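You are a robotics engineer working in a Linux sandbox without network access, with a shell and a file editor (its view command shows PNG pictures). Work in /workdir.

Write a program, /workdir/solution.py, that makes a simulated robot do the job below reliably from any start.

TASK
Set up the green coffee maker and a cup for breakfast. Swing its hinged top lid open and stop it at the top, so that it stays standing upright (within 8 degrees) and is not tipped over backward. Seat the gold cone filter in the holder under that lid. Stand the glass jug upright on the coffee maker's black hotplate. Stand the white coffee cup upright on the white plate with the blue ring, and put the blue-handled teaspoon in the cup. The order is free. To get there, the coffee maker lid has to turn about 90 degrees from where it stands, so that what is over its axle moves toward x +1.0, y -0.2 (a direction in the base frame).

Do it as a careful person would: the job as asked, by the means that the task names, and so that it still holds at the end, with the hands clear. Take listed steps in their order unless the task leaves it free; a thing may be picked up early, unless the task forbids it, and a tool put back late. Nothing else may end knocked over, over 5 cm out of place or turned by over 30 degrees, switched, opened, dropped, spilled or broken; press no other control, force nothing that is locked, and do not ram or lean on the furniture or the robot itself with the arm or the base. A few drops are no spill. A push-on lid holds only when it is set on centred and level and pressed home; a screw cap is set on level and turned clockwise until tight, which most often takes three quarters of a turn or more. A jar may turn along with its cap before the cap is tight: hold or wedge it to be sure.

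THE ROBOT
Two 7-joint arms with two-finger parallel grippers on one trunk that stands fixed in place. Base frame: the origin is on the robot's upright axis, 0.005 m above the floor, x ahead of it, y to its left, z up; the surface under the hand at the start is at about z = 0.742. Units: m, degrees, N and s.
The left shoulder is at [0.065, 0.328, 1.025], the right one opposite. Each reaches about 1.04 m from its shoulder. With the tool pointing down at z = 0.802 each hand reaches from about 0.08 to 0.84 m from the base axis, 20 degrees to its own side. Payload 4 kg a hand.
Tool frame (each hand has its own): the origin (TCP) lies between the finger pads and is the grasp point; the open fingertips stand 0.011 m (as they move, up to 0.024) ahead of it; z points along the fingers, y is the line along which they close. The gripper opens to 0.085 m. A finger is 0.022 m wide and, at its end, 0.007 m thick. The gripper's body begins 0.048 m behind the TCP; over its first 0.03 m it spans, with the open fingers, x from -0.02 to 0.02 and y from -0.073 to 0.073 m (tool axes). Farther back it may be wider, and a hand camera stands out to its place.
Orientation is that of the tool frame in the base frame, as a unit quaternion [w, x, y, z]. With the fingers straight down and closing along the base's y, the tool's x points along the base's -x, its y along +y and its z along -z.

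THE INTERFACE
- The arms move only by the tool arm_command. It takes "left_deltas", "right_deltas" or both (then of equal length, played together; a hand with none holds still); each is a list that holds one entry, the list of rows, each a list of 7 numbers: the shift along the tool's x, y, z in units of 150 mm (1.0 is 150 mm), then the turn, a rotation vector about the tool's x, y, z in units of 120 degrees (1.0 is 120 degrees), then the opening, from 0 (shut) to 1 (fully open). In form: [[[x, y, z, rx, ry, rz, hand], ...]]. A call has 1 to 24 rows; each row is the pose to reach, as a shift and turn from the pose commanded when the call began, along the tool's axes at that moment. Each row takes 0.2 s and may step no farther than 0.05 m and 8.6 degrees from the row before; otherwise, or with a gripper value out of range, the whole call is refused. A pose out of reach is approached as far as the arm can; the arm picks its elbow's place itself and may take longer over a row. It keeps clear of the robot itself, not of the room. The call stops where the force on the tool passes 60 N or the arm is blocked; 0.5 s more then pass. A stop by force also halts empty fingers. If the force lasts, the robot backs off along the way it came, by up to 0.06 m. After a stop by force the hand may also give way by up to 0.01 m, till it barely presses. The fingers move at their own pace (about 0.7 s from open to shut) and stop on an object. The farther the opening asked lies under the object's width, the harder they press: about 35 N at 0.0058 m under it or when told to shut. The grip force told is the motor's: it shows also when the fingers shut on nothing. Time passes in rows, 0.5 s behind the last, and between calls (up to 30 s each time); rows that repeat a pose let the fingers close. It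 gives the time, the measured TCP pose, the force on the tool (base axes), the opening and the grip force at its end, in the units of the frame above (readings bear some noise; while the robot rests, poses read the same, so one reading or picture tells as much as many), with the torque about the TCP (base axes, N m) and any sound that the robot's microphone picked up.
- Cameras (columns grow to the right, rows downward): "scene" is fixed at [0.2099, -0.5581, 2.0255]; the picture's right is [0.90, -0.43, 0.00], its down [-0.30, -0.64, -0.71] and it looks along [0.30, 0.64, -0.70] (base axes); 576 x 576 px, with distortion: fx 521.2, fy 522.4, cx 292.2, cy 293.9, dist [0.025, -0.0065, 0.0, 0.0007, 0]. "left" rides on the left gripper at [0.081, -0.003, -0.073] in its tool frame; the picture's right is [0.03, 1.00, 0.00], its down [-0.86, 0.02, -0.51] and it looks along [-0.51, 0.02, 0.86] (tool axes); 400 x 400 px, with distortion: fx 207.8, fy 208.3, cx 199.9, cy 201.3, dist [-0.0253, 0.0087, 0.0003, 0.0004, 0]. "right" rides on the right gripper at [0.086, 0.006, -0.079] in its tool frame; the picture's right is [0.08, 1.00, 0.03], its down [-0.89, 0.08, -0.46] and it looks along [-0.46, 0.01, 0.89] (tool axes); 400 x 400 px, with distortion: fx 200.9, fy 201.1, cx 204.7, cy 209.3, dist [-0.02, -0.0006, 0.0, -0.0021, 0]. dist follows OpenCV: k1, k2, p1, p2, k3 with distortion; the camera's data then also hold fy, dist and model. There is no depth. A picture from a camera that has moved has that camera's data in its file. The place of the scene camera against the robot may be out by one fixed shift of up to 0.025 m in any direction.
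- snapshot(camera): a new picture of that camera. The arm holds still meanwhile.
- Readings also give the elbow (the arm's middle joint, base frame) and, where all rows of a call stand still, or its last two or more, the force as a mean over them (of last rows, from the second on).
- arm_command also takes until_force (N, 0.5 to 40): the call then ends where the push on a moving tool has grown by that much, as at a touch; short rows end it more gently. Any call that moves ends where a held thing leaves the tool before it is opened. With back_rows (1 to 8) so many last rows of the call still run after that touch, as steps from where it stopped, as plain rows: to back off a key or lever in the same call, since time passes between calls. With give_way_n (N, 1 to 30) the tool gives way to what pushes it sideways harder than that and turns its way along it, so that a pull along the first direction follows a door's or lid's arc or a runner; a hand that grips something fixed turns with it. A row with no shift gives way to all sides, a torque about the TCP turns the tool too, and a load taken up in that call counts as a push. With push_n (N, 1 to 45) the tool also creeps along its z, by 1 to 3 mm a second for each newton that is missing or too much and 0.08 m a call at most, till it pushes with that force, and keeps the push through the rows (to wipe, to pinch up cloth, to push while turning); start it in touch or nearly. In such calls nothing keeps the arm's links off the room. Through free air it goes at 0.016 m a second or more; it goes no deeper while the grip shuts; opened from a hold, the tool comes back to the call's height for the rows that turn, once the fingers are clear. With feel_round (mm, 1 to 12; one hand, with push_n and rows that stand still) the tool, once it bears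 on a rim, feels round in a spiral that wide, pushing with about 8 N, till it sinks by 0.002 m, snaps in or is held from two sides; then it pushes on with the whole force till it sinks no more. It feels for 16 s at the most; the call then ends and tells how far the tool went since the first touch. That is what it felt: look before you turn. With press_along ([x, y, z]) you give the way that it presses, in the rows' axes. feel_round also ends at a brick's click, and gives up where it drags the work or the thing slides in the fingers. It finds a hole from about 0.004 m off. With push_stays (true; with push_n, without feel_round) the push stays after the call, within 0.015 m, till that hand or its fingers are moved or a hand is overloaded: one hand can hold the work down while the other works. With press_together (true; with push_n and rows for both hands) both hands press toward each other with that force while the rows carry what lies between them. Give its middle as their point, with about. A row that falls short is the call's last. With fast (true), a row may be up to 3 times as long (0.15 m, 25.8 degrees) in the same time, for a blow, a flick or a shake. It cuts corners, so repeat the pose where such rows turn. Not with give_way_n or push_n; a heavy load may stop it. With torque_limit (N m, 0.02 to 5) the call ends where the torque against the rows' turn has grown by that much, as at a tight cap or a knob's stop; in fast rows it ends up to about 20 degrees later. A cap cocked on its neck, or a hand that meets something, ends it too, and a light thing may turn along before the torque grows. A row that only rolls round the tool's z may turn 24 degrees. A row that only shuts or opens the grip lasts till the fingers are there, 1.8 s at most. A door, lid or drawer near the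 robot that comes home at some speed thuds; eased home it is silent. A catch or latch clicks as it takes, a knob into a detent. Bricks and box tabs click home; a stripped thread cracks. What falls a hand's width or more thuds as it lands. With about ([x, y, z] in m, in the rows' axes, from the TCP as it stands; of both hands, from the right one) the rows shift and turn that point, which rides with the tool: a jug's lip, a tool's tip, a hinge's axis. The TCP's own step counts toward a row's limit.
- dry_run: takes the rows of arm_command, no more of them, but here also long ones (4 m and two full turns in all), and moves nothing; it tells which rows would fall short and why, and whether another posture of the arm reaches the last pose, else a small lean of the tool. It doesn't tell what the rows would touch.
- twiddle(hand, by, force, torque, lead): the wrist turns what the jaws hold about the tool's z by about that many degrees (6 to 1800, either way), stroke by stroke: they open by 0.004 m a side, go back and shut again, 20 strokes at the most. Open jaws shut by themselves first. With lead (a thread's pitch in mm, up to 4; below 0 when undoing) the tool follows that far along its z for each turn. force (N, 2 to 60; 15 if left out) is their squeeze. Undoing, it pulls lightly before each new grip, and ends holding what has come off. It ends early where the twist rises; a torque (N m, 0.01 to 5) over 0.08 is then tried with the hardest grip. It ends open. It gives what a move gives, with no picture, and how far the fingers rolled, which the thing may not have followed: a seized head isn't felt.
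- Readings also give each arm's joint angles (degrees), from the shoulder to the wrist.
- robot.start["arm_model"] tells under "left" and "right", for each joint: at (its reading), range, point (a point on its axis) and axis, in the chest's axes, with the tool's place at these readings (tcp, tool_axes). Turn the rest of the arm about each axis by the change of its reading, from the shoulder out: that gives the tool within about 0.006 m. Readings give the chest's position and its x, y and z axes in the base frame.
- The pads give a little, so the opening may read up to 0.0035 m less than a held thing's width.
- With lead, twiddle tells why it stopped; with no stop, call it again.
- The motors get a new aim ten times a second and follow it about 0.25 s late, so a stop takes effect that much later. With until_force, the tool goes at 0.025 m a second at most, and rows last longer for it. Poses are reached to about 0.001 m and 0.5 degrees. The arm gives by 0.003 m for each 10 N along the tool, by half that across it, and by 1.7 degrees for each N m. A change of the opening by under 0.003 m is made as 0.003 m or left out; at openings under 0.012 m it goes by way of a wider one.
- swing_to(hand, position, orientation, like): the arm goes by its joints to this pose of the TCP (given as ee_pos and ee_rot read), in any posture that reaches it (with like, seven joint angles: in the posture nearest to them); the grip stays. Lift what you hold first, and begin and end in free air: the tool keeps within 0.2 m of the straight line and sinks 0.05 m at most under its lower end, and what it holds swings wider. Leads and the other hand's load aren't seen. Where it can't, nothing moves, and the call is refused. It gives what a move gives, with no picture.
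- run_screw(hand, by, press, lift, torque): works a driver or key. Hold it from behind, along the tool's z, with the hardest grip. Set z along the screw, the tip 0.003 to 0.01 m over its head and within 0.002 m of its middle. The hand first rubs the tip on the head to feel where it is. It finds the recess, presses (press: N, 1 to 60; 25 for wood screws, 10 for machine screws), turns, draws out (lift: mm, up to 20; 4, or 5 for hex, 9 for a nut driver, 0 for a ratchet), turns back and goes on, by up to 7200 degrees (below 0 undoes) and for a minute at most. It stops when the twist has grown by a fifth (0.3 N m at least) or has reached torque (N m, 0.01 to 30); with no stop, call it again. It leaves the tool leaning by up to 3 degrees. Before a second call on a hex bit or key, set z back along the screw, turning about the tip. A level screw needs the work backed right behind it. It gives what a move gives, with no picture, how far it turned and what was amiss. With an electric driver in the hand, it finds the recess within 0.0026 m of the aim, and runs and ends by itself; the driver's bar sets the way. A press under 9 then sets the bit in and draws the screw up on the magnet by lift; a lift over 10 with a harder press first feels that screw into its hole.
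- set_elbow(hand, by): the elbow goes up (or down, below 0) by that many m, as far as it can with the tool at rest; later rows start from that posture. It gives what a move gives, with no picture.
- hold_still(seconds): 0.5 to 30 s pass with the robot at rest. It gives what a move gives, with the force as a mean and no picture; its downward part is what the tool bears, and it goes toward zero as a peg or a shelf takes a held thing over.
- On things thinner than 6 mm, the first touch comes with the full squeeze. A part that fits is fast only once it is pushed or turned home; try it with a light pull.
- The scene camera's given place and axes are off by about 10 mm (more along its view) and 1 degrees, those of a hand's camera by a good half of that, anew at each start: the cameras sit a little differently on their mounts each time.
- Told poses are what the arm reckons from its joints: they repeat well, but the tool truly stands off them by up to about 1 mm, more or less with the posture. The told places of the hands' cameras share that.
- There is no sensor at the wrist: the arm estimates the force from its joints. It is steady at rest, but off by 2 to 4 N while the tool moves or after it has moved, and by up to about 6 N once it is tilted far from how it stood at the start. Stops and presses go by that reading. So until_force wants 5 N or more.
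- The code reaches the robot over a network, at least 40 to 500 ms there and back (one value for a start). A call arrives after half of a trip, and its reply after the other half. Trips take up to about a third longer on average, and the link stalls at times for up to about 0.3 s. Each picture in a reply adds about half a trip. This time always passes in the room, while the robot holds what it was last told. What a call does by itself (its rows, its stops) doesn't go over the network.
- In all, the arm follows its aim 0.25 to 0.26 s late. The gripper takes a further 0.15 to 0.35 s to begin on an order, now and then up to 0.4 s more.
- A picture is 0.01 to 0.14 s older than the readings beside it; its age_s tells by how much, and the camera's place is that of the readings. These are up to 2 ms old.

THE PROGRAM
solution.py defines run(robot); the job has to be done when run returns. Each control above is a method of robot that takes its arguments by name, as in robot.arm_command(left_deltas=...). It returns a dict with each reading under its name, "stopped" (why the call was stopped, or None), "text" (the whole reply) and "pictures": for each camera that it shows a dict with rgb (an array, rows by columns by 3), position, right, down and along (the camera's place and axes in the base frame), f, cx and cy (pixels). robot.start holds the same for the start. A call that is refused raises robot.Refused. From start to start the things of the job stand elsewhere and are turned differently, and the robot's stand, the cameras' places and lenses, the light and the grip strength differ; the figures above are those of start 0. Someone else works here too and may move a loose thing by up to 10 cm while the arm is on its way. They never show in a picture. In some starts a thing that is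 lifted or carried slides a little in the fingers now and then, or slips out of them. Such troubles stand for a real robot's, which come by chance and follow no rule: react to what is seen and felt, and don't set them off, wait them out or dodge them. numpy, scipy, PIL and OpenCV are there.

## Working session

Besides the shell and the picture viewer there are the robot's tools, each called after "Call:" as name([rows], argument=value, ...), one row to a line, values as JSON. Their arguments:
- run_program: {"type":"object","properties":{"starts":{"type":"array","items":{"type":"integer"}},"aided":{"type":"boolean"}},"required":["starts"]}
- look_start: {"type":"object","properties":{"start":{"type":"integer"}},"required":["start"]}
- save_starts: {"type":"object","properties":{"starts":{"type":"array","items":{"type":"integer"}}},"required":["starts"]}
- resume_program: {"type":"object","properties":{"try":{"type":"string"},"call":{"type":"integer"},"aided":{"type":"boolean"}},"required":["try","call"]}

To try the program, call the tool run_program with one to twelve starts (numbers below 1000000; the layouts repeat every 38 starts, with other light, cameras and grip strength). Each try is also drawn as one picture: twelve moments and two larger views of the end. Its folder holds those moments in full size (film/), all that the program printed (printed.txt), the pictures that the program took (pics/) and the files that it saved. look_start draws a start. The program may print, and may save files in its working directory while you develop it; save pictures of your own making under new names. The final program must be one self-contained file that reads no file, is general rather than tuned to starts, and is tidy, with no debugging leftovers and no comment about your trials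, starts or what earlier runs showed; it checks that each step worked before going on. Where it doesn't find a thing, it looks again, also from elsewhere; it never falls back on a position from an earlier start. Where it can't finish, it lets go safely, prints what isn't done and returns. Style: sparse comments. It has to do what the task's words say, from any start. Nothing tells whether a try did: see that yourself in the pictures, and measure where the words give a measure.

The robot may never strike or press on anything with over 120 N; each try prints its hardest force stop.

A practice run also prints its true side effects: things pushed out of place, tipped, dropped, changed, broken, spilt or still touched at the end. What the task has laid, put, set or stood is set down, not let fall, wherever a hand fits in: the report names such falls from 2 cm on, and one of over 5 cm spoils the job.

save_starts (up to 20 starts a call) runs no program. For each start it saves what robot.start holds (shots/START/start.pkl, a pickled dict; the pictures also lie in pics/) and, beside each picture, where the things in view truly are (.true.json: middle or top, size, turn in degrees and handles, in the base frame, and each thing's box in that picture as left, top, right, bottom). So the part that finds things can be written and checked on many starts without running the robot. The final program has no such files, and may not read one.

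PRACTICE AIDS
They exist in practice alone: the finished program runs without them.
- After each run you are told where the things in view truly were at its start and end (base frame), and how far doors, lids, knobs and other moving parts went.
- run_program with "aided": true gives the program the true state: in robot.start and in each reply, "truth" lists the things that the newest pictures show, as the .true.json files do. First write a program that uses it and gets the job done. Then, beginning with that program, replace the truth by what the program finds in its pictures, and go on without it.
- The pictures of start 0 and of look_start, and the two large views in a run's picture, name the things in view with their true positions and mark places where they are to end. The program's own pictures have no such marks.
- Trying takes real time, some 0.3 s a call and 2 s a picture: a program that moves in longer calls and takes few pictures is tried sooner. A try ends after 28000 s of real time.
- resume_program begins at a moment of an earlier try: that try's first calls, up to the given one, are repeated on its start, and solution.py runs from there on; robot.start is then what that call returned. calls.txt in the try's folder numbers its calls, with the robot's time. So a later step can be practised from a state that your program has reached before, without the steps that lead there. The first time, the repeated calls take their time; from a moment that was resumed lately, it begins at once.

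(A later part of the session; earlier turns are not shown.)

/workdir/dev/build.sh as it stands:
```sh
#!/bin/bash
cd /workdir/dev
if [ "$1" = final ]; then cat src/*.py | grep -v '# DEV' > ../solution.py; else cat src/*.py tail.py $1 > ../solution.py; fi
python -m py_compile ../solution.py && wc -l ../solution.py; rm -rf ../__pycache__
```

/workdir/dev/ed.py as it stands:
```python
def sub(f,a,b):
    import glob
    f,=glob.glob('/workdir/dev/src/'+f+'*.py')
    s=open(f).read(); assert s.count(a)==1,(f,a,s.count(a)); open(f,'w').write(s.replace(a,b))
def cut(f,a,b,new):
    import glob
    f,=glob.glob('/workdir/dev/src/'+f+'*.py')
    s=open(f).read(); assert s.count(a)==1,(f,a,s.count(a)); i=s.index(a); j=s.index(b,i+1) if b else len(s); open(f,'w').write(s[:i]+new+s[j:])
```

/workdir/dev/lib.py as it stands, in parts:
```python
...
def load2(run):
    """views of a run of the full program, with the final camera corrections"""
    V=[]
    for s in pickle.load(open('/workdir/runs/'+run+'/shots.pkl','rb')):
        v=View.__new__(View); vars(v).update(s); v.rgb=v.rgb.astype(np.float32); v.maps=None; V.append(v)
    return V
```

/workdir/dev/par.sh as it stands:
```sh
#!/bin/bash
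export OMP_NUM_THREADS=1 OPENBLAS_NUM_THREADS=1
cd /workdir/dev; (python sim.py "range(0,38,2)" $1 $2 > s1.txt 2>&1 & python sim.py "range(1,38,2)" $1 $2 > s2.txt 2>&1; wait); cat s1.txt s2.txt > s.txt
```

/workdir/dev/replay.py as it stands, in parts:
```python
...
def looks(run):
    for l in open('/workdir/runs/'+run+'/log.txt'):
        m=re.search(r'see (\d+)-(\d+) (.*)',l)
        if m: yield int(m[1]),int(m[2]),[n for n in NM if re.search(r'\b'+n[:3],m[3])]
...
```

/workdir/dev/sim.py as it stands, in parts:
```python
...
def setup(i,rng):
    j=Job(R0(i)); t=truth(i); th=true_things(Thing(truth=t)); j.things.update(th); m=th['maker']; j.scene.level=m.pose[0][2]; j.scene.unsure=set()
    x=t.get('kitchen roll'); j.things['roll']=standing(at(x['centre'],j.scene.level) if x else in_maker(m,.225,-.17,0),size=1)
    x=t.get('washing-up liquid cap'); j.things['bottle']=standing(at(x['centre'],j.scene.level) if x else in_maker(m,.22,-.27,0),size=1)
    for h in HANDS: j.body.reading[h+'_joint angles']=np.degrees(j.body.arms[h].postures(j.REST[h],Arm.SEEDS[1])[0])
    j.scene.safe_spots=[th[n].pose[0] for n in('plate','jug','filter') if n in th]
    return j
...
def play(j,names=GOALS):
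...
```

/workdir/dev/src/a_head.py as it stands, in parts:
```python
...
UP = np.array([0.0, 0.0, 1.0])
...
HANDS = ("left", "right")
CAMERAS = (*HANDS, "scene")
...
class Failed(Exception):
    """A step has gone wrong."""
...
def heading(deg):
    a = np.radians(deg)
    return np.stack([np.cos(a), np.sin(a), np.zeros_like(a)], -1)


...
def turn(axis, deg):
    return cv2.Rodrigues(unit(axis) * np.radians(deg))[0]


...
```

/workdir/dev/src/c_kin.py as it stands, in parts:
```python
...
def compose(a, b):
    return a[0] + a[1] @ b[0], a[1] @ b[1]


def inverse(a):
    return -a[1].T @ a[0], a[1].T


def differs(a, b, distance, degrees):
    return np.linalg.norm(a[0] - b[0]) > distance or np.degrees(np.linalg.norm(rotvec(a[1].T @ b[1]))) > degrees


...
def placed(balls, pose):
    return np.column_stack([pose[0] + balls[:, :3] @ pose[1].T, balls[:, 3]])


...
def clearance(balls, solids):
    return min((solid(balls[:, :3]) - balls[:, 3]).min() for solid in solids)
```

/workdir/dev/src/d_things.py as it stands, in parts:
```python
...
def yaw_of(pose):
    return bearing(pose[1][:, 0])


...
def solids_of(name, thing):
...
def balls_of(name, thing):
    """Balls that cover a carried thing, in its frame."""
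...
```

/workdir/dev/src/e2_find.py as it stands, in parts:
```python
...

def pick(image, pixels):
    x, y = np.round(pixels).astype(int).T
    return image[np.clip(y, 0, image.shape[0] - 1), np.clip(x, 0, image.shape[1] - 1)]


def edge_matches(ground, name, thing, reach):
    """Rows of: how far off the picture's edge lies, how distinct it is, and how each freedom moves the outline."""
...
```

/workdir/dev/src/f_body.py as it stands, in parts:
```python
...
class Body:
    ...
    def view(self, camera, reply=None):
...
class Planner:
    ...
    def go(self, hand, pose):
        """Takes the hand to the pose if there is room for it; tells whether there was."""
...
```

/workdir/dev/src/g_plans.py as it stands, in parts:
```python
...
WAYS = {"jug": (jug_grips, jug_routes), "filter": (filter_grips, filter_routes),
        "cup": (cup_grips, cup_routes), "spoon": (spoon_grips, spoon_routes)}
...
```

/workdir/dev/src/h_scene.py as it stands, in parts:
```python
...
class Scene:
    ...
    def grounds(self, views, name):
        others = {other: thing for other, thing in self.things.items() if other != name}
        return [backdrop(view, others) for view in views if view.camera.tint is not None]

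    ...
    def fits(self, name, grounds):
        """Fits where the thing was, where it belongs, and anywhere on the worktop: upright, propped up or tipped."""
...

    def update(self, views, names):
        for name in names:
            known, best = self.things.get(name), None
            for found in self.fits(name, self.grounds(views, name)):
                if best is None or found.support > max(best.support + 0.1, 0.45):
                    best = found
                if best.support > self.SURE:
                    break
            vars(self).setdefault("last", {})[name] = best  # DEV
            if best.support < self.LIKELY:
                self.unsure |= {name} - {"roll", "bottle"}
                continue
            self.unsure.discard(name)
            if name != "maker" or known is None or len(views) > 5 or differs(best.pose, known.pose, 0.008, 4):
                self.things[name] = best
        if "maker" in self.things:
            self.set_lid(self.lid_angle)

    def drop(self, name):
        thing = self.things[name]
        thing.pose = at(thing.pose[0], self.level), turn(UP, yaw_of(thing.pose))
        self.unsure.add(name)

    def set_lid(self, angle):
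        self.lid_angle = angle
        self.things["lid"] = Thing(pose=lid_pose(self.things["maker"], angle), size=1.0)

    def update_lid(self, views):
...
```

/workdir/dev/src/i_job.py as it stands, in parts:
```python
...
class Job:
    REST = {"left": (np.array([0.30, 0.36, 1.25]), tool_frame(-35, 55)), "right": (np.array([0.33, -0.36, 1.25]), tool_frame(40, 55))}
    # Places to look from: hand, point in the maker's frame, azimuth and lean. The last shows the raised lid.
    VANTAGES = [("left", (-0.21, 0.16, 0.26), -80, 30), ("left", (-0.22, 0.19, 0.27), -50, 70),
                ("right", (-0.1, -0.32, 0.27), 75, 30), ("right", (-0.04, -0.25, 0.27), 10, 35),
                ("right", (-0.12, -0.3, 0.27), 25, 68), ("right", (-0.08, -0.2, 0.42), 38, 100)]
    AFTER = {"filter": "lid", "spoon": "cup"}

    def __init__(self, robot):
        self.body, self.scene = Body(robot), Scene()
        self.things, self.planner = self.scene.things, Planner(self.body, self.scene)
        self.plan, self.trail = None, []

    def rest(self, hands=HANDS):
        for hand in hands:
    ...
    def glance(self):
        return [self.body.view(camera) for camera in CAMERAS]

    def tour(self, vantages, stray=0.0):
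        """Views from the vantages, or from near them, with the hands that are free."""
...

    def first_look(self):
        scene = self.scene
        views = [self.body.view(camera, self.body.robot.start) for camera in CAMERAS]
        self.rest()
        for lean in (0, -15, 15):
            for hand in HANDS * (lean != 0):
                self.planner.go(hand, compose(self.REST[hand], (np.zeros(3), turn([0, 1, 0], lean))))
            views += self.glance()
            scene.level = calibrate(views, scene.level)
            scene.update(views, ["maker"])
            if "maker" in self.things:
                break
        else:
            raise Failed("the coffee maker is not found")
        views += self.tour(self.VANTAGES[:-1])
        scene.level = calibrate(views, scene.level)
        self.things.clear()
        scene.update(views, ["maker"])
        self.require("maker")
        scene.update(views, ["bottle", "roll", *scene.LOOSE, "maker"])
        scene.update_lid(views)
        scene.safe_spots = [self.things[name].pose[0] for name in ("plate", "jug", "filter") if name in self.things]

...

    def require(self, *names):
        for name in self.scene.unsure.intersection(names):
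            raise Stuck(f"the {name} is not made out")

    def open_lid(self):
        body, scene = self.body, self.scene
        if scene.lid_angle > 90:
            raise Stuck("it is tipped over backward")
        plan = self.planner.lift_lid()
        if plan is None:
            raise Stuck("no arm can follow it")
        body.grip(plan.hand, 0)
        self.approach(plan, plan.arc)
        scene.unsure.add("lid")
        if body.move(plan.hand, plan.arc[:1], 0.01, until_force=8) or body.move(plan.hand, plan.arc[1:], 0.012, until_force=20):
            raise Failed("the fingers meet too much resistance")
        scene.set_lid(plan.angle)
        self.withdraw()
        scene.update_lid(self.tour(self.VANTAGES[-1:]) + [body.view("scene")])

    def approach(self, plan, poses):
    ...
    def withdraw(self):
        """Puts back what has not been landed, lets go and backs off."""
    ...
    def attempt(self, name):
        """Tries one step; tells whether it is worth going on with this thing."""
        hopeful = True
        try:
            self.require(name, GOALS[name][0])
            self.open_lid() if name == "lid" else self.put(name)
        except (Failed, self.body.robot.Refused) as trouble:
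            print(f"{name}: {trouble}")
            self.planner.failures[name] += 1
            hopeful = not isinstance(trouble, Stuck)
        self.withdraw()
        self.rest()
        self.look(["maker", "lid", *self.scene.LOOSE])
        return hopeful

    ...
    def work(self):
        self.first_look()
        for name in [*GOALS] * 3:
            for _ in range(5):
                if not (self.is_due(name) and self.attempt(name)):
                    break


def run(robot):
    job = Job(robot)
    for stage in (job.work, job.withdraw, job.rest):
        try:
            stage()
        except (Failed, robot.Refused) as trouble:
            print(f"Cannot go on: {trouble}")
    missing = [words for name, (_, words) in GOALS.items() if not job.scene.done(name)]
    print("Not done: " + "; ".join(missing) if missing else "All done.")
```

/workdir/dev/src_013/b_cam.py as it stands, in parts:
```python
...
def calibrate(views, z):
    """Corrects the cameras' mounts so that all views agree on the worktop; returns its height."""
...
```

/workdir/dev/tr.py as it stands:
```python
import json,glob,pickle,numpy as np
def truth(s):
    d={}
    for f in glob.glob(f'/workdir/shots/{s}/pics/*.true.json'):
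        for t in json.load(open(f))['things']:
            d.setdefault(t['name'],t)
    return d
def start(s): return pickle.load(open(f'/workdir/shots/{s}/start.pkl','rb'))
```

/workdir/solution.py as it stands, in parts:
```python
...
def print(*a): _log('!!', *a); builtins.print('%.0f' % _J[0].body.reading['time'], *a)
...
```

```bash
cd /workdir/dev && cat src/b_cam.py && ./build.sh final && cd .. && awk 'length>130' solution.py | wc -l; awk 'length>140 {print FILENAME": "FNR": "length}' solution.py; python -m pyflakes solution.py 2>&1 | head; python - <<'E'
import ast,re,collections
s=open('/workdir/solution.py').read(); t=ast.parse(s)
names=set()
for n in ast.walk(t):
    if isinstance(n,(ast.FunctionDef,ast.ClassDef)): names.add(n.name)
    if isinstance(n,ast.Name) and isinstance(n.ctx,ast.Store): names.add(n.id)
    if isinstance(n,ast.Attribute) and isinstance(n.ctx,ast.Store): names.add(n.attr)
    if isinstance(n,ast.arg): names.add(n.arg)
print([n for n in names if len(re.findall(r'\b'+n+r'\b',s))<2])
E
```

```text
# ---------------------------------------------------------------- cameras

class View:
    """A picture; all views of one camera share its mount correction (turn, shift) and its tint."""

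    def __init__(self, picture, camera):
        self.camera, self.maps = camera, None
        self.rgb = np.asarray(picture["rgb"], np.float32)
        self.told_axes = np.array([picture[k] for k in ("right", "down", "along")], float)
        self.told_place = np.array(picture["position"], float)
        self.focal = np.array([picture["f"], picture.get("fy", picture["f"])])
        self.middle = np.array([picture["cx"], picture["cy"]])
        self.dist = np.array(picture.get("dist", np.zeros(5)), float)
        self.clear = np.ones(self.rgb.shape[:2], np.uint8)

    def hide_balls(self, balls):
        for pixel, depth, radius in zip(self.project(balls[:, :3]), self.depth(balls[:, :3]), balls[:, 3]):
            if depth > 0.08:
                cv2.circle(self.clear, pixel.astype(int).tolist(), int(radius * self.focal[0] / depth) + 2, 0, -1)

    def hide_fingers(self, tool, width):
        p, R = tool
        tip, gap = fingertip(width), width / 2
        for side in (-1, 1):
            pad = itertools.product((-0.017, 0.017), (gap - 0.007, gap + 0.02), (tip + 0.004, tip - 0.045))
            link = itertools.product((-0.024, 0.024), (gap - 0.012, gap + 0.045), (tip - 0.036, -0.06))
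            for corners in (pad, link):
                pixels = self.project(p + (np.array(list(corners)) * [1, side, 1]) @ R.T)
                cv2.fillConvexPoly(self.clear, cv2.convexHull(pixels.astype(np.int32)), 0)

    def frame(self):
        mount = self.camera.mount
        return cv2.Rodrigues(mount[:3])[0] @ self.told_axes, self.told_place + mount[3:] @ self.told_axes

    @property
    def place(self):
        return self.frame()[1]

    def depth(self, points):
        axes, place = self.frame()
        return (points - place) @ axes[2]

    def distort(self, x, y):
        k1, k2, p1, p2, k3 = self.dist
        r = np.minimum(x * x + y * y, 3.0)
        gain = 1 + r * (k1 + r * (k2 + r * k3))
        return np.stack([x * gain + 2 * p1 * x * y + p2 * (r + 2 * x * x),
                         y * gain + p1 * (r + 2 * y * y) + 2 * p2 * x * y], -1)

    def project(self, points):
        axes, place = self.frame()
        q = (points - place) @ axes.T
        depth = np.maximum(q[..., 2], 1e-4)
        x, y = np.clip(q[..., 0] / depth, -9, 9), np.clip(q[..., 1] / depth, -9, 9)
        return self.distort(x, y) * self.focal + self.middle

    def rays(self, pixels):
        seen = (pixels - self.middle) / self.focal
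        true = seen.copy()
        for _ in range(4):
            true += seen - self.distort(true[..., 0], true[..., 1])
        return np.concatenate([true, np.ones_like(true[..., :1])], -1) @ self.frame()[0]

    def on_level(self, pixels, z):
        rays, place = self.rays(pixels), self.place
        return place + rays * (z - place[2]) / rays[..., 2:]

    def sample(self, points, image=None):
        """Colours at a 2-D array of points, and whether each is in view."""
        pixels = self.project(points).astype(np.float32)
        image = self.rgb if image is None else image
        colours = cv2.remap(image, pixels, None, cv2.INTER_LINEAR, borderMode=cv2.BORDER_REPLICATE)
        return colours, cv2.remap(self.clear, pixels, None, cv2.INTER_NEAREST) > 0


def fingertip(width):
    """How far the fingertips stand ahead of the TCP."""
    return float(np.interp(width, [0, 0.02, 0.04, 0.06, 0.075, 0.085], [0.024, 0.0235, 0.0215, 0.018, 0.0143, 0.011]))


def level_grid(x_range, y_range, z, step):
    x, y = np.meshgrid(np.arange(*x_range, step), np.arange(*y_range, step))
    return np.stack([x, y, np.full_like(x, z)], -1)


def blur(image, sigma):
    return cv2.GaussianBlur(image, (0, 0), sigma)


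def texture_matches(views, z, reach):
    """Pairs of pixels that show the same bit of the speckled worktop."""
    step, half = 0.002, 12
    grid = level_grid((0.2, 0.95), (-0.42, 0.5), z, step)
    maps = []
    for view in views:
        rgb, clear = view.sample(grid)
        grey = np.log(rgb.mean(-1) + 10)
        band = blur(grey, 0.8) - blur(grey, 3.5)
        rough = blur(np.abs(band), 2.5)
        speckled = (clear & (rough > 0.02) & (rough < 0.2)).astype(np.float32)
        maps.append((band / (rough + 0.03) * clear, cv2.blur(speckled, (2 * half, 2 * half)) > 0.9))
    edge = half + reach
    spots = list(itertools.product(range(edge, grid.shape[0] - edge, 14), range(edge, grid.shape[1] - edge, 14)))
    matches = []
    for i, j in itertools.combinations(range(len(views)), 2):
        (a, good_a), (b, good_b) = maps[i], maps[j]
        here, shifts = [], []
        for r, c in spots:
            if not (good_a[r, c] and good_b[r, c]):
                continue
            fit = cv2.matchTemplate(b[r - edge:r + edge + 1, c - edge:c + edge + 1],
                                    a[r - half:r + half + 1, c - half:c + half + 1], cv2.TM_CCOEFF_NORMED)
            _, best, _, (x, y) = cv2.minMaxLoc(fit)
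            if best < 0.6 or min(x, y) == 0 or max(x, y) == 2 * reach:
                continue
            shift = [x - reach + peak_offset(*fit[y, x - 1:x + 2]), y - reach + peak_offset(*fit[y - 1:y + 2, x]), 0]
            fit[max(y - 3, 0):y + 4, max(x - 3, 0):x + 4] = 0
            if fit.max() < best - 0.25:
                here.append(grid[r, c])
                shifts.append(shift)
        if len(here) >= 4:
            here = np.array(here)
            matches.append((views[i], views[j], views[i].project(here), views[j].project(here + np.array(shifts) * step)))
    return matches


def peak_offset(before, peak, after):
    return 0.5 * (after - before) / np.maximum(2 * peak - before - after, 1e-9)


def calibrate(views, z):
    """Corrects the cameras' mounts so that all views agree on the worktop; returns its height."""
    cameras = list({view.camera.name: view.camera for view in views}.values())
    mounts = [camera.mount for camera in cameras]
    spread = np.tile([0.012] * 3 + [0.006] * 3, len(mounts))
    for reach in (24, 6):
        matches = texture_matches(views, z, reach)
        if sum(len(m[2]) for m in matches) < 60:
            raise Failed("the worktop is not made out")

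        def misfit(x):
            for k, mount in enumerate(mounts):
                mount[:] = x[6 * k:6 * k + 6]
            gaps = [(a.on_level(pa, x[-1]) - b.on_level(pb, x[-1]))[:, :2].ravel() for a, b, pa, pb in matches]
            gaps = np.concatenate(gaps) / 0.0007
            return np.concatenate([np.sign(gaps) * np.sqrt(np.log1p(gaps ** 2)), x[:-1] / spread])

        x = least_squares(misfit, np.append(np.concatenate(mounts), z), x_scale=0.01, max_nfev=40).x
        misfit(x)
        z = x[-1]
    for camera in cameras:
        colours = [pick(blur(view.rgb, 2), pixels) for a, b, pa, pb in matches for view, pixels in ((a, pa), (b, pb)) if view.camera is camera]
        camera.tint = np.median(np.log(np.vstack(colours) + 8), 0) if colours else None
    for view in views:
        view.maps = None
    return z
1640 ../solution.py
24
solution.py: 222: 143
solution.py: 526: 161
solution.py: 688: 146
solution.py: 981: 142
solution.py: 1019: 142
solution.py: 1203: 145
solution.py: 1412: 142
python3.13: No module named pyflakes
['run', 'cone_filter']
```

```bash
cd /workdir/dev && grep -h '!!' ../runs/01[2-9]_start*/log.txt | grep -v ROWS | sed 's/^ *[0-9.]* !! //' | cut -c1-70 | sort | uniq -c | sort -rn | head -40; time ./par.sh jug,filter,cup,spoon,plate 3; grep -c ok s.txt; grep FAIL s.txt | cut -c1-160
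```

```text
     40 All done.
     25 spoon: no hand can take it from where it is
     23 filter: no hand can take it from where it is
     17 filter: dropped for the test
     13 cup: no hand can take it from where it is
     12 jug: dropped for the test
     12 cup: dropped for the test
     10 filter: it is no longer as it was
      9 spoon: dropped for the test
      9 lid: the arm has come in a posture that cannot go on
      9 jug: the jug has been moved
      9 filter: it has slipped out of the fingers
      8 cup: the cup is not made out
      7 filter: the filter has been moved
      6 jug: the jug is not made out
      6 Not done: the filter is to sit in its holder; the cup is to stand on t
      5 jug: it has slipped out of the fingers
      5 filter: the fingers close to 0.058 m instead of 0.069 m
      5 filter: the fingers close to 0.006 m instead of 0.011 m
      5 cup: it is no longer as it was
      4 cup: the cup has been moved
      3 spoon: the spoon has been moved
      3 spoon: it has slipped out of the fingers
      3 filter: the filter is not made out
      3 Not done: the spoon is to be in the cup
      2 spoon: no free way for the left arm
      2 lid: it is tipped over backward
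      2 jug: the fingers meet something on the way
      2 jug: it is no longer as it was
      2 filter: the fingers close to 0.059 m instead of 0.069 m
      2 filter: no free way for the left arm
      2 cup: there is no way on from here
      2 cup: it has slipped out of the fingers
      2 Cannot go on: no free way for the right arm
      1 jug: it does not go into its place
      1 filter: there is no way on from here
      1 filter: the fingers close to 0.061 m instead of 0.069 m
      1 filter: the arm has come in a posture that cannot go on
      1 filter: it does not go into its place
      1 cup: the jug has been moved
190
real	2m4.037s
user	3m51.901s
sys	0m1.125s
```

```bash
cd /workdir/dev && grep -c 'lid: the arm has come' ../runs/01[2-9]_start*/log.txt | grep -v ':0'; r=$(grep -l 'lid: the arm has come' ../runs/01[2-9]_start*/log.txt | head -1); grep -v ' see \|plan .* None' $r | grep -B6 -A2 'lid: the arm has come' | head -50 | cut -c1-150; (./par.sh jug,filter,cup,spoon,plate 4; grep -c ok s.txt; grep FAIL s.txt | cut -c1-160;  ./par.sh jug,filter,cup,spoon,plate 5; grep -c ok s.txt; grep FAIL s.txt | cut -c1-160)
```

```text
../runs/012_start10/log.txt:9
 113.5  move l [0.5663, 0.1463, 1.0603] off 1.0 F [2.2, -1.2, -2.0] w 0.0219 6  
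 114.8  move l [0.5675, 0.147, 1.0593] off 4.2 F [2.0, -1.4, 1.6] w 0.0219 6  the force on the tool changed by as muc 
 116.8  grip l 0.05 0.0504 
 118.4  move l [0.5411, 0.2019, 1.0843] off 1.4 F [0.5, -1.4, 1.0] w 0.0504   
 122.9    TRUE coffee jug [0.594, 0.09, 1.0] 115.0 0 0.93
 126.4  grip r 0 0.0 
 137.4 !! lid: the arm has come in a posture that cannot go on
 151.0  grip r 0 0.0 
 162.2 !! lid: the arm has come in a posture that cannot go on
 176.0  grip r 0 0.0 
 187.2 !! lid: the arm has come in a posture that cannot go on
 198.4 plan cup ('left', 0.0, [43.0, 43.0, 0.0, 56.0, 12.0, 59.0, -30.0]) 0.1s
 201.6  grip l 0.085 0.0852 
--
 267.5  move r [0.4423, 0.013, 1.0146] off 0.9 F [-5.6, 2.3, 1.3] w 0.0108 6  
 268.7  move r [0.4415, 0.0143, 1.0086] off 0.7 F [-5.4, 0.3, 0.4] w 0.0108 6  
 270.9  grip r 0.032 0.0315 
 272.5  move r [0.3901, 0.0, 1.0456] off 0.5 F [-2.9, 1.0, 2.6] w 0.0315   
 278.5    TRUE teaspoon [0.44, 0.013, 0.963] -166.0 54 0.908
 282.0  grip r 0 0.0 
 292.9 !! lid: the arm has come in a posture that cannot go on
 307.0  grip r 0 0.0 
 318.2 !! lid: the arm has come in a posture that cannot go on
 332.3  grip r 0 0.0 
 343.5 !! lid: the arm has come in a posture that cannot go on
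 357.7  grip r 0 0.0 
 368.9 !! lid: the arm has come in a posture that cannot go on
 383.1  grip r 0 0.0 
 394.4 !! lid: the arm has come in a posture that cannot go on
 408.5  grip r 0 0.0 
 419.7 !! lid: the arm has come in a posture that cannot go on
 431.1 !! Not done: the lid is to stand upright; the filter is to sit in its holder
190
190
```

```bash
cd /workdir/dev && cat > mix.py <<'E'
# offline planner check on layouts mixed from the known ones
from sim import *
J=[setup(i,None) for i in range(38)]
REL=[{n:compose(inverse(j.things['maker'].pose),j.things[n].pose) for n in Scene.LOOSE} for j in J]
def load_of(name,t): return balls_of(name,t) if name!='plate' else np.array([(*(heading(a)[:2]*.082*t.size),.012,.01) for a in range(0,360,15)]+[(*(heading(a)[:2]*.045),.012,.03) for a in range(0,360,60)])
def mixed(seed):
    rng=np.random.default_rng(seed)
    while True:
        j=setup(int(rng.integers(38)),None); m=j.things['maker']; old={n:j.things.pop(n) for n in Scene.LOOSE}
        for n,t in old.items():
            S=[s for k,x in j.things.items() for s in solids_of(k,x).values()]
            for _ in range(30):
                p,R=REL[rng.integers(38)][n]
                pose=compose(m.pose,(p+[*rng.normal(0,.012,2),0],turn(UP,rng.uniform(0,360) if rng.random()<.6 else rng.normal(0,15))@R))
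                if clearance(placed(load_of(n,t),pose),S)>.008: t.pose=pose; j.things[n]=t; break
        if all(n in j.things for n in old): return j
if __name__=='__main__':
  for seed in eval(sys.argv[1]):
    j=mixed(seed); T=time.time(); m=j.things['maker']
    info={n:(*np.round(compose(inverse(m.pose),j.things[n].pose)[0][:2],2).tolist(),round(yaw_of(j.things[n].pose))) for n in WAYS}
    ok,out=play(j); print(seed,'ok' if ok else 'FAIL',' '.join(out),'%.0fs'%(time.time()-T),'' if ok else (np.round(m.pose[0],2),info),flush=True)
E
export OMP_NUM_THREADS=1 OPENBLAS_NUM_THREADS=1; (python mix.py "range(0,400,2)" > s1.txt 2>&1 & python mix.py "range(1,400,2)" > s2.txt 2>&1; wait); cat s1.txt s2.txt > s.txt; grep -c ' ok ' s.txt; grep -v ' ok ' s.txt | cut -c1-300; awk '{print $NF}' s.txt | sort -n | tail -3
```

```text
400
5s
5s
12s
```

```bash
cd /workdir/dev && export OMP_NUM_THREADS=1 OPENBLAS_NUM_THREADS=1 && cat > t17.py <<'E'
from replay import *
for run in sys.argv[1:]:
    V=load2(run); out=[]
    for a,b,names in list(looks(run))[3:]:
        vs=V[a:b+1]
        if b-a!=2 or any(differs(vs[-1].hands[h][0],Job.REST[h],.02,8) for h in HANDS): continue
        s=Scene(); s.last={}; s.level=vs[-1].level; s.unsure=set(); s.things={k:Thing(**vars(t)) for k,t in vs[-1].things.items()}
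        s.update_lid(vs); out.append('%.0f%+.1f/%.2f'%(s.lid_angle,s.lid_angle-vs[-1].truth['coffee maker lid']['now'],s.last['lid'].support))
    print(run,' '.join(out),flush=True)
E
cd ../runs; L=$(ls -d 01[3489]_start*); cd ../dev; echo $L | xargs -n1 -P2 python t17.py 2>&1 | cut -c1-150
```

```text
013_start10 -0-0.1/0.46 0+0.3/0.43 90+0.1/0.67 90+0.1/0.69 90+0.1/0.68 90+0.1/0.68
013_start12 -0-0.4/0.53 90+0.1/0.73 90-0.0/0.73 90-0.1/0.73 90+0.0/0.74 90-0.0/0.72
013_start13 0+0.3/0.47 0+0.4/0.48 90-0.4/0.53 90-0.4/0.53 90-0.5/0.53 90-0.4/0.53
013_start16 0+0.3/0.48 0+0.4/0.47 91+1.1/0.39 91+1.1/0.39 91+1.1/0.38 91+1.1/0.40 91+1.0/0.38
013_start20 0+0.3/0.49 0+0.3/0.47 90+0.6/0.80 90+0.6/0.79 90+0.7/0.80 90+0.6/0.79 90+0.6/0.79
013_start27 0+0.4/0.50 1+0.6/0.45 0+0.3/0.46 89-0.3/0.67 89-0.3/0.67 89-0.3/0.66 89-0.3/0.67
013_start35 0+0.3/0.44 0+0.2/0.41 90+0.5/0.58 90+0.5/0.57 90+0.5/0.58 90+0.4/0.58
013_start3 1+0.6/0.43 1+0.6/0.43 90-0.2/0.64 90-0.2/0.64 90-0.1/0.64 90-0.1/0.64 90-0.1/0.64 90-0.2/0.65 90-0.1/0.63 90-0.2/0.64 90-0.1/0.64 90-0.1/0.
014_start3 1+0.6/0.43 0+0.5/0.44 90-0.1/0.63 90-0.1/0.61 90-0.1/0.62 90-0.1/0.63 90-0.1/0.62
014_start24 0+0.3/0.57 0+0.2/0.57 90+0.2/0.85 90+0.2/0.84 90+0.2/0.86 90+0.2/0.85 90+0.2/0.85 90+0.2/0.84 90+0.2/0.86 90+0.2/0.85
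014_start66 0+0.3/0.57 0+0.3/0.55 0+0.2/0.55 90-0.1/0.69 90-0.0/0.69 90+0.0/0.69 90+0.0/0.68 90-0.1/0.69 90+0.0/0.68
014_start49 -1-0.6/0.53 -0-0.3/0.58 89-0.2/0.59 89-0.2/0.52 90-0.1/0.52 89-0.2/0.52 89-0.3/0.51 89-0.3/0.52
018_start77 1+0.5/0.54 0+0.3/0.55 90+0.2/0.49 90-0.1/0.53 90-0.1/0.48 90+0.1/0.52
018_start76 -0-0.2/0.49 0+0.0/0.46 88-1.6/0.57 89-0.7/0.56 88-1.4/0.59 88-1.5/0.58 89-0.4/0.57
018_start78 0+0.4/0.52 0+0.4/0.51 0+0.4/0.51 90+0.0/0.70 90+0.1/0.70 90+0.1/0.69 90+0.1/0.71
018_start79 0+0.2/0.56 0+0.2/0.56 0+0.3/0.57 90+0.5/0.81 90+0.5/0.78 90+0.5/0.80 90+0.4/0.81 90+0.5/0.81 90+0.5/0.81 90+0.5/0.80
018_start80 0+0.4/0.59 89-0.3/0.63 89-0.3/0.61 89-0.4/0.61 89-0.3/0.61
018_start82 0+0.3/0.48 90+0.1/0.60 89-0.0/0.61 90+0.0/0.61 90+0.0/0.61
018_start81 1+0.5/0.50 0+0.4/0.47 90+0.4/0.70 90+0.3/0.69 90+0.3/0.71 90+0.4/0.71 90+0.3/0.69
018_start83 0+0.4/0.55 0+0.3/0.59 90+0.6/0.80 90+0.5/0.78 90+0.5/0.79 90+0.6/0.80 90+0.5/0.78
018_start84 -0-0.4/0.47 0+0.1/0.44 89-0.5/0.61 89-0.6/0.62 89-0.6/0.62 89-0.5/0.62
018_start85 0+0.4/0.46 0+0.5/0.45 89-0.0/0.66 89-0.0/0.65 89-0.1/0.66 89-0.1/0.68 90+0.0/0.67 89-0.0/0.66 89-0.1/0.66
018_start86 0+0.3/0.57 0+0.4/0.58 0+0.2/0.59 0+0.4/0.59 90+0.6/0.75 90+0.5/0.75 90+0.5/0.75 90+0.5/0.75 90+0.6/0.76 90+0.6/0.76
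019_start85 1+0.6/0.44 1+0.6/0.47 90-0.0/0.67 90-0.0/0.66 90-0.0/0.65 90-0.1/0.65
018_start87 -0-0.1/0.50 0+0.3/0.55 0+0.3/0.56 0+0.3/0.51 90-0.1/0.51 90+0.0/0.50 90-0.0/0.51 90-0.1/0.52 90+0.1/0.51 90-0.1/0.51
019_start88 0+0.4/0.59 90+0.1/0.75 90+0.1/0.75 90+0.1/0.75 90+0.1/0.76 90+0.1/0.77
019_start89 0+0.3/0.50 0+0.3/0.51 90-0.0/0.77 90-0.0/0.77 90-0.0/0.76 90-0.0/0.78
019_start90 0+0.2/0.54 0+0.3/0.57 90+0.5/0.71 90+0.4/0.68 90+0.5/0.68 90+0.5/0.72
019_start91 -0-0.3/0.56 -0-0.3/0.58 90-0.3/0.63 90-0.3/0.63 90-0.3/0.65 90-0.3/0.62 90-0.2/0.63
019_start92 -0-0.1/0.58 -0-0.1/0.55 90+0.4/0.63 90+0.4/0.65 90+0.4/0.62 90+0.5/0.60
019_start93 0+0.4/0.52 0+0.4/0.54 90+0.1/0.82 90+0.1/0.82 90+0.1/0.83 90+0.1/0.83
019_start94 0+0.3/0.54 0+0.4/0.52 90+0.4/0.66 90+0.3/0.73 90+0.4/0.74 90+0.4/0.73
019_start95 0+0.1/0.55 0+0.1/0.55 0+0.0/0.52 91+1.2/0.53 91+1.2/0.55 91+1.1/0.54 91+1.1/0.56
019_start97 1+0.5/0.59 90-0.2/0.81 90-0.1/0.81 90-0.1/0.80 90-0.1/0.80
019_start96 0+0.4/0.50 -0-0.0/0.50 0+0.0/0.49 -0-0.0/0.51 90+0.7/0.82 90+0.7/0.84 90+0.7/0.83 90+0.7/0.82 90+0.7/0.83
019_start98 -0-0.0/0.61 0+0.2/0.61 90+0.2/0.79 90+0.3/0.78 90+0.2/0.76 90+0.2/0.77
```

```bash
cd /workdir/dev && cp -r src src_019 && python - <<'E'
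from ed import *
cut('h_','    def update(self, views, names):','    def drop(','''    def update(self, views, names):
        for name in names:
            if name == "lid":
                self.update_lid(views)
            else:
                self.update_thing(views, name)

    def update_thing(self, views, name):
        known, best = self.things.get(name), None
        for found in self.fits(name, self.grounds(views, name)):
            if best is None or found.support > max(best.support + 0.1, 0.45):
                best = found
            if best.support > self.SURE:
                break
        vars(self).setdefault("last", {})[name] = best  # DEV
        if best.support < self.LIKELY:
            self.unsure.add(name)
            return
        self.unsure.discard(name)
        if name != "maker":
            self.things[name] = best
        elif known is None or len(views) > 5 or differs(best.pose, known.pose, 0.008, 4):
            self.things[name] = best
            self.set_lid(self.lid_angle)

''')
cut('i_','    def first_look(self):','    def require(','''    def find_maker(self):
        """Looks from the resting places, then higher and lower; returns the views taken."""
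        views = [self.body.view(camera, self.body.robot.start) for camera in CAMERAS]
        for lean in (0, -15, 15):
            for hand in HANDS:
                self.planner.go(hand, compose(self.REST[hand], (np.zeros(3), turn([0, 1, 0], lean))))
            views += self.glance()
            with contextlib.suppress(Failed):
                self.scene.level = calibrate(views, self.scene.level)
                self.scene.update(views, ["maker"])
            if "maker" in self.things:
                return views
        raise Failed("the coffee maker is not found")

    def survey(self):
        scene = self.scene
        views = self.find_maker() + self.tour(self.VANTAGES[:-1])
        scene.level = calibrate(views, scene.level)
        self.things.clear()
        scene.update(views, ["maker"])
        self.require("maker")
        scene.update(views, ["bottle", "roll", *scene.LOOSE, "maker", "lid"])
        if scene.unsure.intersection(self.WATCHED):
            self.look(self.WATCHED)
        scene.safe_spots = [self.things[name].pose[0] for name in ("plate", "jug", "filter") if name in self.things]

    def look(self, needed):
        """Brings the scene up to date, looking from elsewhere too if a needed thing is not made out."""
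        scene, views = self.scene, self.glance()
        names = [name for name in self.WATCHED if not (self.trail and name in (self.plan.name, "lid"))]
        scene.update(views, names)
        for stray in (0.0, 0.05):
            if scene.unsure.intersection(needed):
                scene.update(self.tour(self.VANTAGES, stray) + self.glance(), names)
        return views

''')
sub('i_','''        scene.set_lid(plan.angle)
        self.withdraw()
        scene.update_lid(self.tour(self.VANTAGES[-1:]) + [body.view("scene")])
''','''        scene.set_lid(plan.angle)
''')
sub('i_','''self.look(["maker", "lid", *self.scene.LOOSE])''','self.look(self.WATCHED)')
sub('i_','self.first_look()','self.survey()')
sub('i_','''    AFTER = {''','''    WATCHED = ("maker", "lid", *Scene.LOOSE)
    AFTER = {''')
sub('i_','''        except (Failed, robot.Refused) as trouble:
            print(f"Cannot''','''        except Exception as trouble:
            import traceback; traceback.print_exc()  # DEV
            print(f"Cannot''')
sub('e2','''def pick(image, pixels):
    x, y = np.round(pixels).astype(int).T
    return image[np.clip(y, 0, image.shape[0] - 1), np.clip(x, 0, image.shape[1] - 1)]


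''','')
sub('b_','''def texture_matches(''','''def pick(image, pixels):
    x, y = np.round(pixels).astype(int).T
    return image[np.clip(y, 0, image.shape[0] - 1), np.clip(x, 0, image.shape[1] - 1)]


def texture_matches(''')
E
for f in src/*.py; do awk -v f=$f 'length>125 && !/# DEV/ {print f": "$0}' $f; done; grep -n "level_grid" src/*.py
```

```text
src/b_cam.py:         colours = [pick(blur(view.rgb, 2), pixels) for a, b, pa, pb in matches for view, pixels in ((a, pa), (b, pb)) if view.camera is camera]
src/d_things.py:         return {"wall": cone(pose, 0, CUP_HEIGHT * size, r, r), "handle": box(pose, (r, -0.004, 0.3 * r), (1.95 * r, 0.004, 1.6 * r))}
src/d_things.py:                 "slope": ring(pose, 0.008 * size, 0.072 * size, 0.008), "rim": ring(pose, 0.014 * size, 0.085 * size, 0.0075)}
src/d_things.py:     return thing.size * np.array([(*(heading(a)[:2] * r), z, ball) for r, z, ball in rings for a in range(0, 360, 30)] + extra)
src/e1_looks.py: JUG_HANDLE = side_view([(0.061, 0.125), (0.075, 0.129), (0.089, 0.123), (0.097, 0.106), (0.098, 0.085), (0.097, 0.065), (0.097, 0.046)])
src/e1_looks.py:     "maker": look(piece(block((-0.076, -0.08, 0.002), (0.18, 0.08, 0.029), 0.011), GREEN, 1), piece([circle(0.055, 0.032)], DARK, 2),
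src/e1_looks.py:     "lid": look(piece([circle(0.083, z) - HINGE - [0.003, 0, 0] for z in (0.307, 0.318)] + block((-0.18, -0.079, -0.004), (-0.004, 0.079, 0.009), 0.006), GREEN),
src/e1_looks.py:                    *lathe([(0.062, 0.086), (0.0625, 0.0895), (0.057, 0.091)], DARK, DARK), *tube(FILTER_HANDLE, 0.0037, DARK)),
src/e2_find.py:         view.maps = {AIR: 2 * light + 3 * lime, GREEN: cover(green * (lime - 0.15 * warm), 0.1), GOLD: cover(gold * (warm - 0.2), 0.6),
src/e2_find.py:     slopes = [((view.project(p + arms + 1e-4 * motion) - view.project(p + arms)) * normals).sum(1) / 1e-4 for motion in motions]
src/e2_find.py:     + marks([*circle(0.068, 0.03, 8), *circle(0.055, 0.195, 8), *circle(0.074, 0.3, 8)], GREEN, 0.6) + marks(circle(0.047, 0.03, 8), GREEN, -0.4),
src/e2_find.py:     "plate": marks([*circle(0.07, 0.018, 16), *circle(0.04, 0.01, 6)], WHITE, 1) + marks(circle(0.105, 0.02, 16), WHITE, -0.7),
src/e2_find.py:     "jug": marks([*circle(0.05, 0.116, 16), *circle(0.05, 0.13, 16)], GREEN, 1) + marks(circle(0.025, 0.123, 6), GREEN, -0.3),
src/e2_find.py:     "cup": marks([*circle(0.028, 0.052, 10), *circle(0.02, 0.015, 6)], STEEL, 0.5) + marks(circle(0.031, 0.054, 10), WHITE, 0.5)
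src/e2_find.py:                         for paint, image in paint_maps(ground.view).items() if any(paint == mark[1] for mark in MARKS[name])})
src/e2_find.py:         seen = (view.sample(places, ground.distance)[0] > view.depth(places)) & (view.sample(places, covered(ground, paint))[0] == 0)
src/f_body.py:             if self.swing_piece(hand, postures) or (piece < count - 1 and np.abs(self.joints(hand) - postures[-1]).max() > 0.7):
src/f_body.py:             found += [solid for part, solid in solids_of(name, thing).items() if name not in skip and (name, part) not in skip]
src/f_body.py:             if arm.slack(q) > 5 and arm.has_elbow_up(q) and self.swing_room(hand, q, q, solids) > 0.025 and is_free(path[-1], q):
src/f_body.py:                 room = self.hand_room(hand, reach, grip.opening, beside[grip.part]) if all(map(self.body.arms[hand].may_reach, reach)) else -1
src/f_body.py:             if self.hand_room(hand, between(poses[2], poses[3:], 0.025, 10), grip.opening, solids[hand]) > min(0.008, room - 0.001):
src/f_body.py:         return self.carry(name, turning_grips(name, thing), [route for goal in goals for route in turning_routes(thing, goal)])
src/f_body.py:         places = [here] + [here + (spot - here) * far / max(apart(spot, here), far) for far in (0.05, 0.12) for spot in self.scene.safe_spots]
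src/f_body.py:             return route.cost + 30 * np.linalg.norm(route.landing[0][0] - p) + 5 * np.linalg.norm(rotvec(R.T @ route.landing[0][1]))
src/f_body.py:             is_open = self.hand_room(plan.hand, path, plan.opening, solids) > 0 and self.load_passes(plan.hand, plan.name, route, 0)
src/g_plans.py:     return Thing(cost=cost, pose=(point + axes[:, 2] * (depth - fingertip(width)), axes), width=width, opening=opening, part=part)
src/g_plans.py:         routes += [Thing(cost=cost + k, way=way, landing=[out(0.145, high), out(0, high), out(0, HOTPLATE_HEIGHT)], onto=["maker"])
src/g_plans.py:         routes.append(Thing(cost=abs(swing) / 8 + angle_between(R, end) / 2, way=[(p + UP * 0.13, R), (beside, high)], onto=["maker"],
src/g_plans.py:     return [pinch(abs(lean - leans[0]) / 30 + roll / 180, UP * 1.2 * r, tool_frame(azimuth, lean, roll), 2 * r, FULL_OPEN, 0.012, "wall")
src/g_plans.py:         routes.append(Thing(cost=abs(angle) / 120 + detour * 5, way=[(at(p, z), R), (at(middle, z), turn(UP, angle / 2) @ R)],
src/g_plans.py:         tip = np.array([along * SPOON_LENGTH * spoon.size + 0.007 * np.sign(lean), 0, 0.011 * np.sin(np.radians(abs(lean))) + 0.001])
src/g_plans.py:         grips.append(pinch(abs(along + 0.26) * 8 + abs(lean - 18) / 15, tip, tool_frame(0, lean, roll), 0.0115 * spoon.size, 0.026, 0))
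src/g_plans.py:         return [pinch(abs(lean) / 60 + abs(side) / 15, UP * FILTER_BAR, turn([1, 0, 0], side) @ tool_frame(180, lean, roll), 0.0065, 0.03, 0.014)
src/g_plans.py:     return [(place, turn(UP, yaw)) for yaws in (HANDY_YAWS[name], (own, own + 60, own - 60)) for place in places for yaw in yaws]
src/g_plans.py:             routes.append(Thing(cost=abs(angle) / 180, way=[(p + lift, R), *way], landing=[shifted(goal, UP * 0.012), goal], onto=[]))
src/h_scene.py:             homes = [fit(name, Thing(pose=pose, size=known.size), grounds, freedoms_at(pose), (6, 3)) for pose in self.homes(name)]
src/h_scene.py:         fits = [fit("lid", Thing(pose=lid_pose(maker, angle), size=1.0), grounds, HINGED, (6, 3)) for angle in range(0, 101, 5)]
src/h_scene.py:         return apart(pose[0], home) < (0.025 if name == "cup" else 0.012) and abs(pose[0][2] - home[2]) < 0.005 and tilt_of(pose) < 6
src/i_job.py:     REST = {"left": (np.array([0.30, 0.36, 1.25]), tool_frame(-35, 55)), "right": (np.array([0.33, -0.36, 1.25]), tool_frame(40, 55))}
src/i_job.py:                     if self.planner.go(hand, compose(self.things["maker"].pose, (point + off[:3], tool_frame(azimuth + 300 * off[3], lean)))):
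src/i_job.py:         if body.move(plan.hand, plan.arc[:1], 0.01, until_force=8) or body.move(plan.hand, plan.arc[1:], 0.012, until_force=20):
src/b_cam.py:83:def level_grid(x_range, y_range, z, step):
src/b_cam.py:100:    grid = level_grid((0.2, 0.95), (-0.42, 0.5), z, step)
src/h_scene.py:19:        grid, allowed = level_grid((0.2, 0.95), (-0.42, 0.5), self.level, STEP), 1
```

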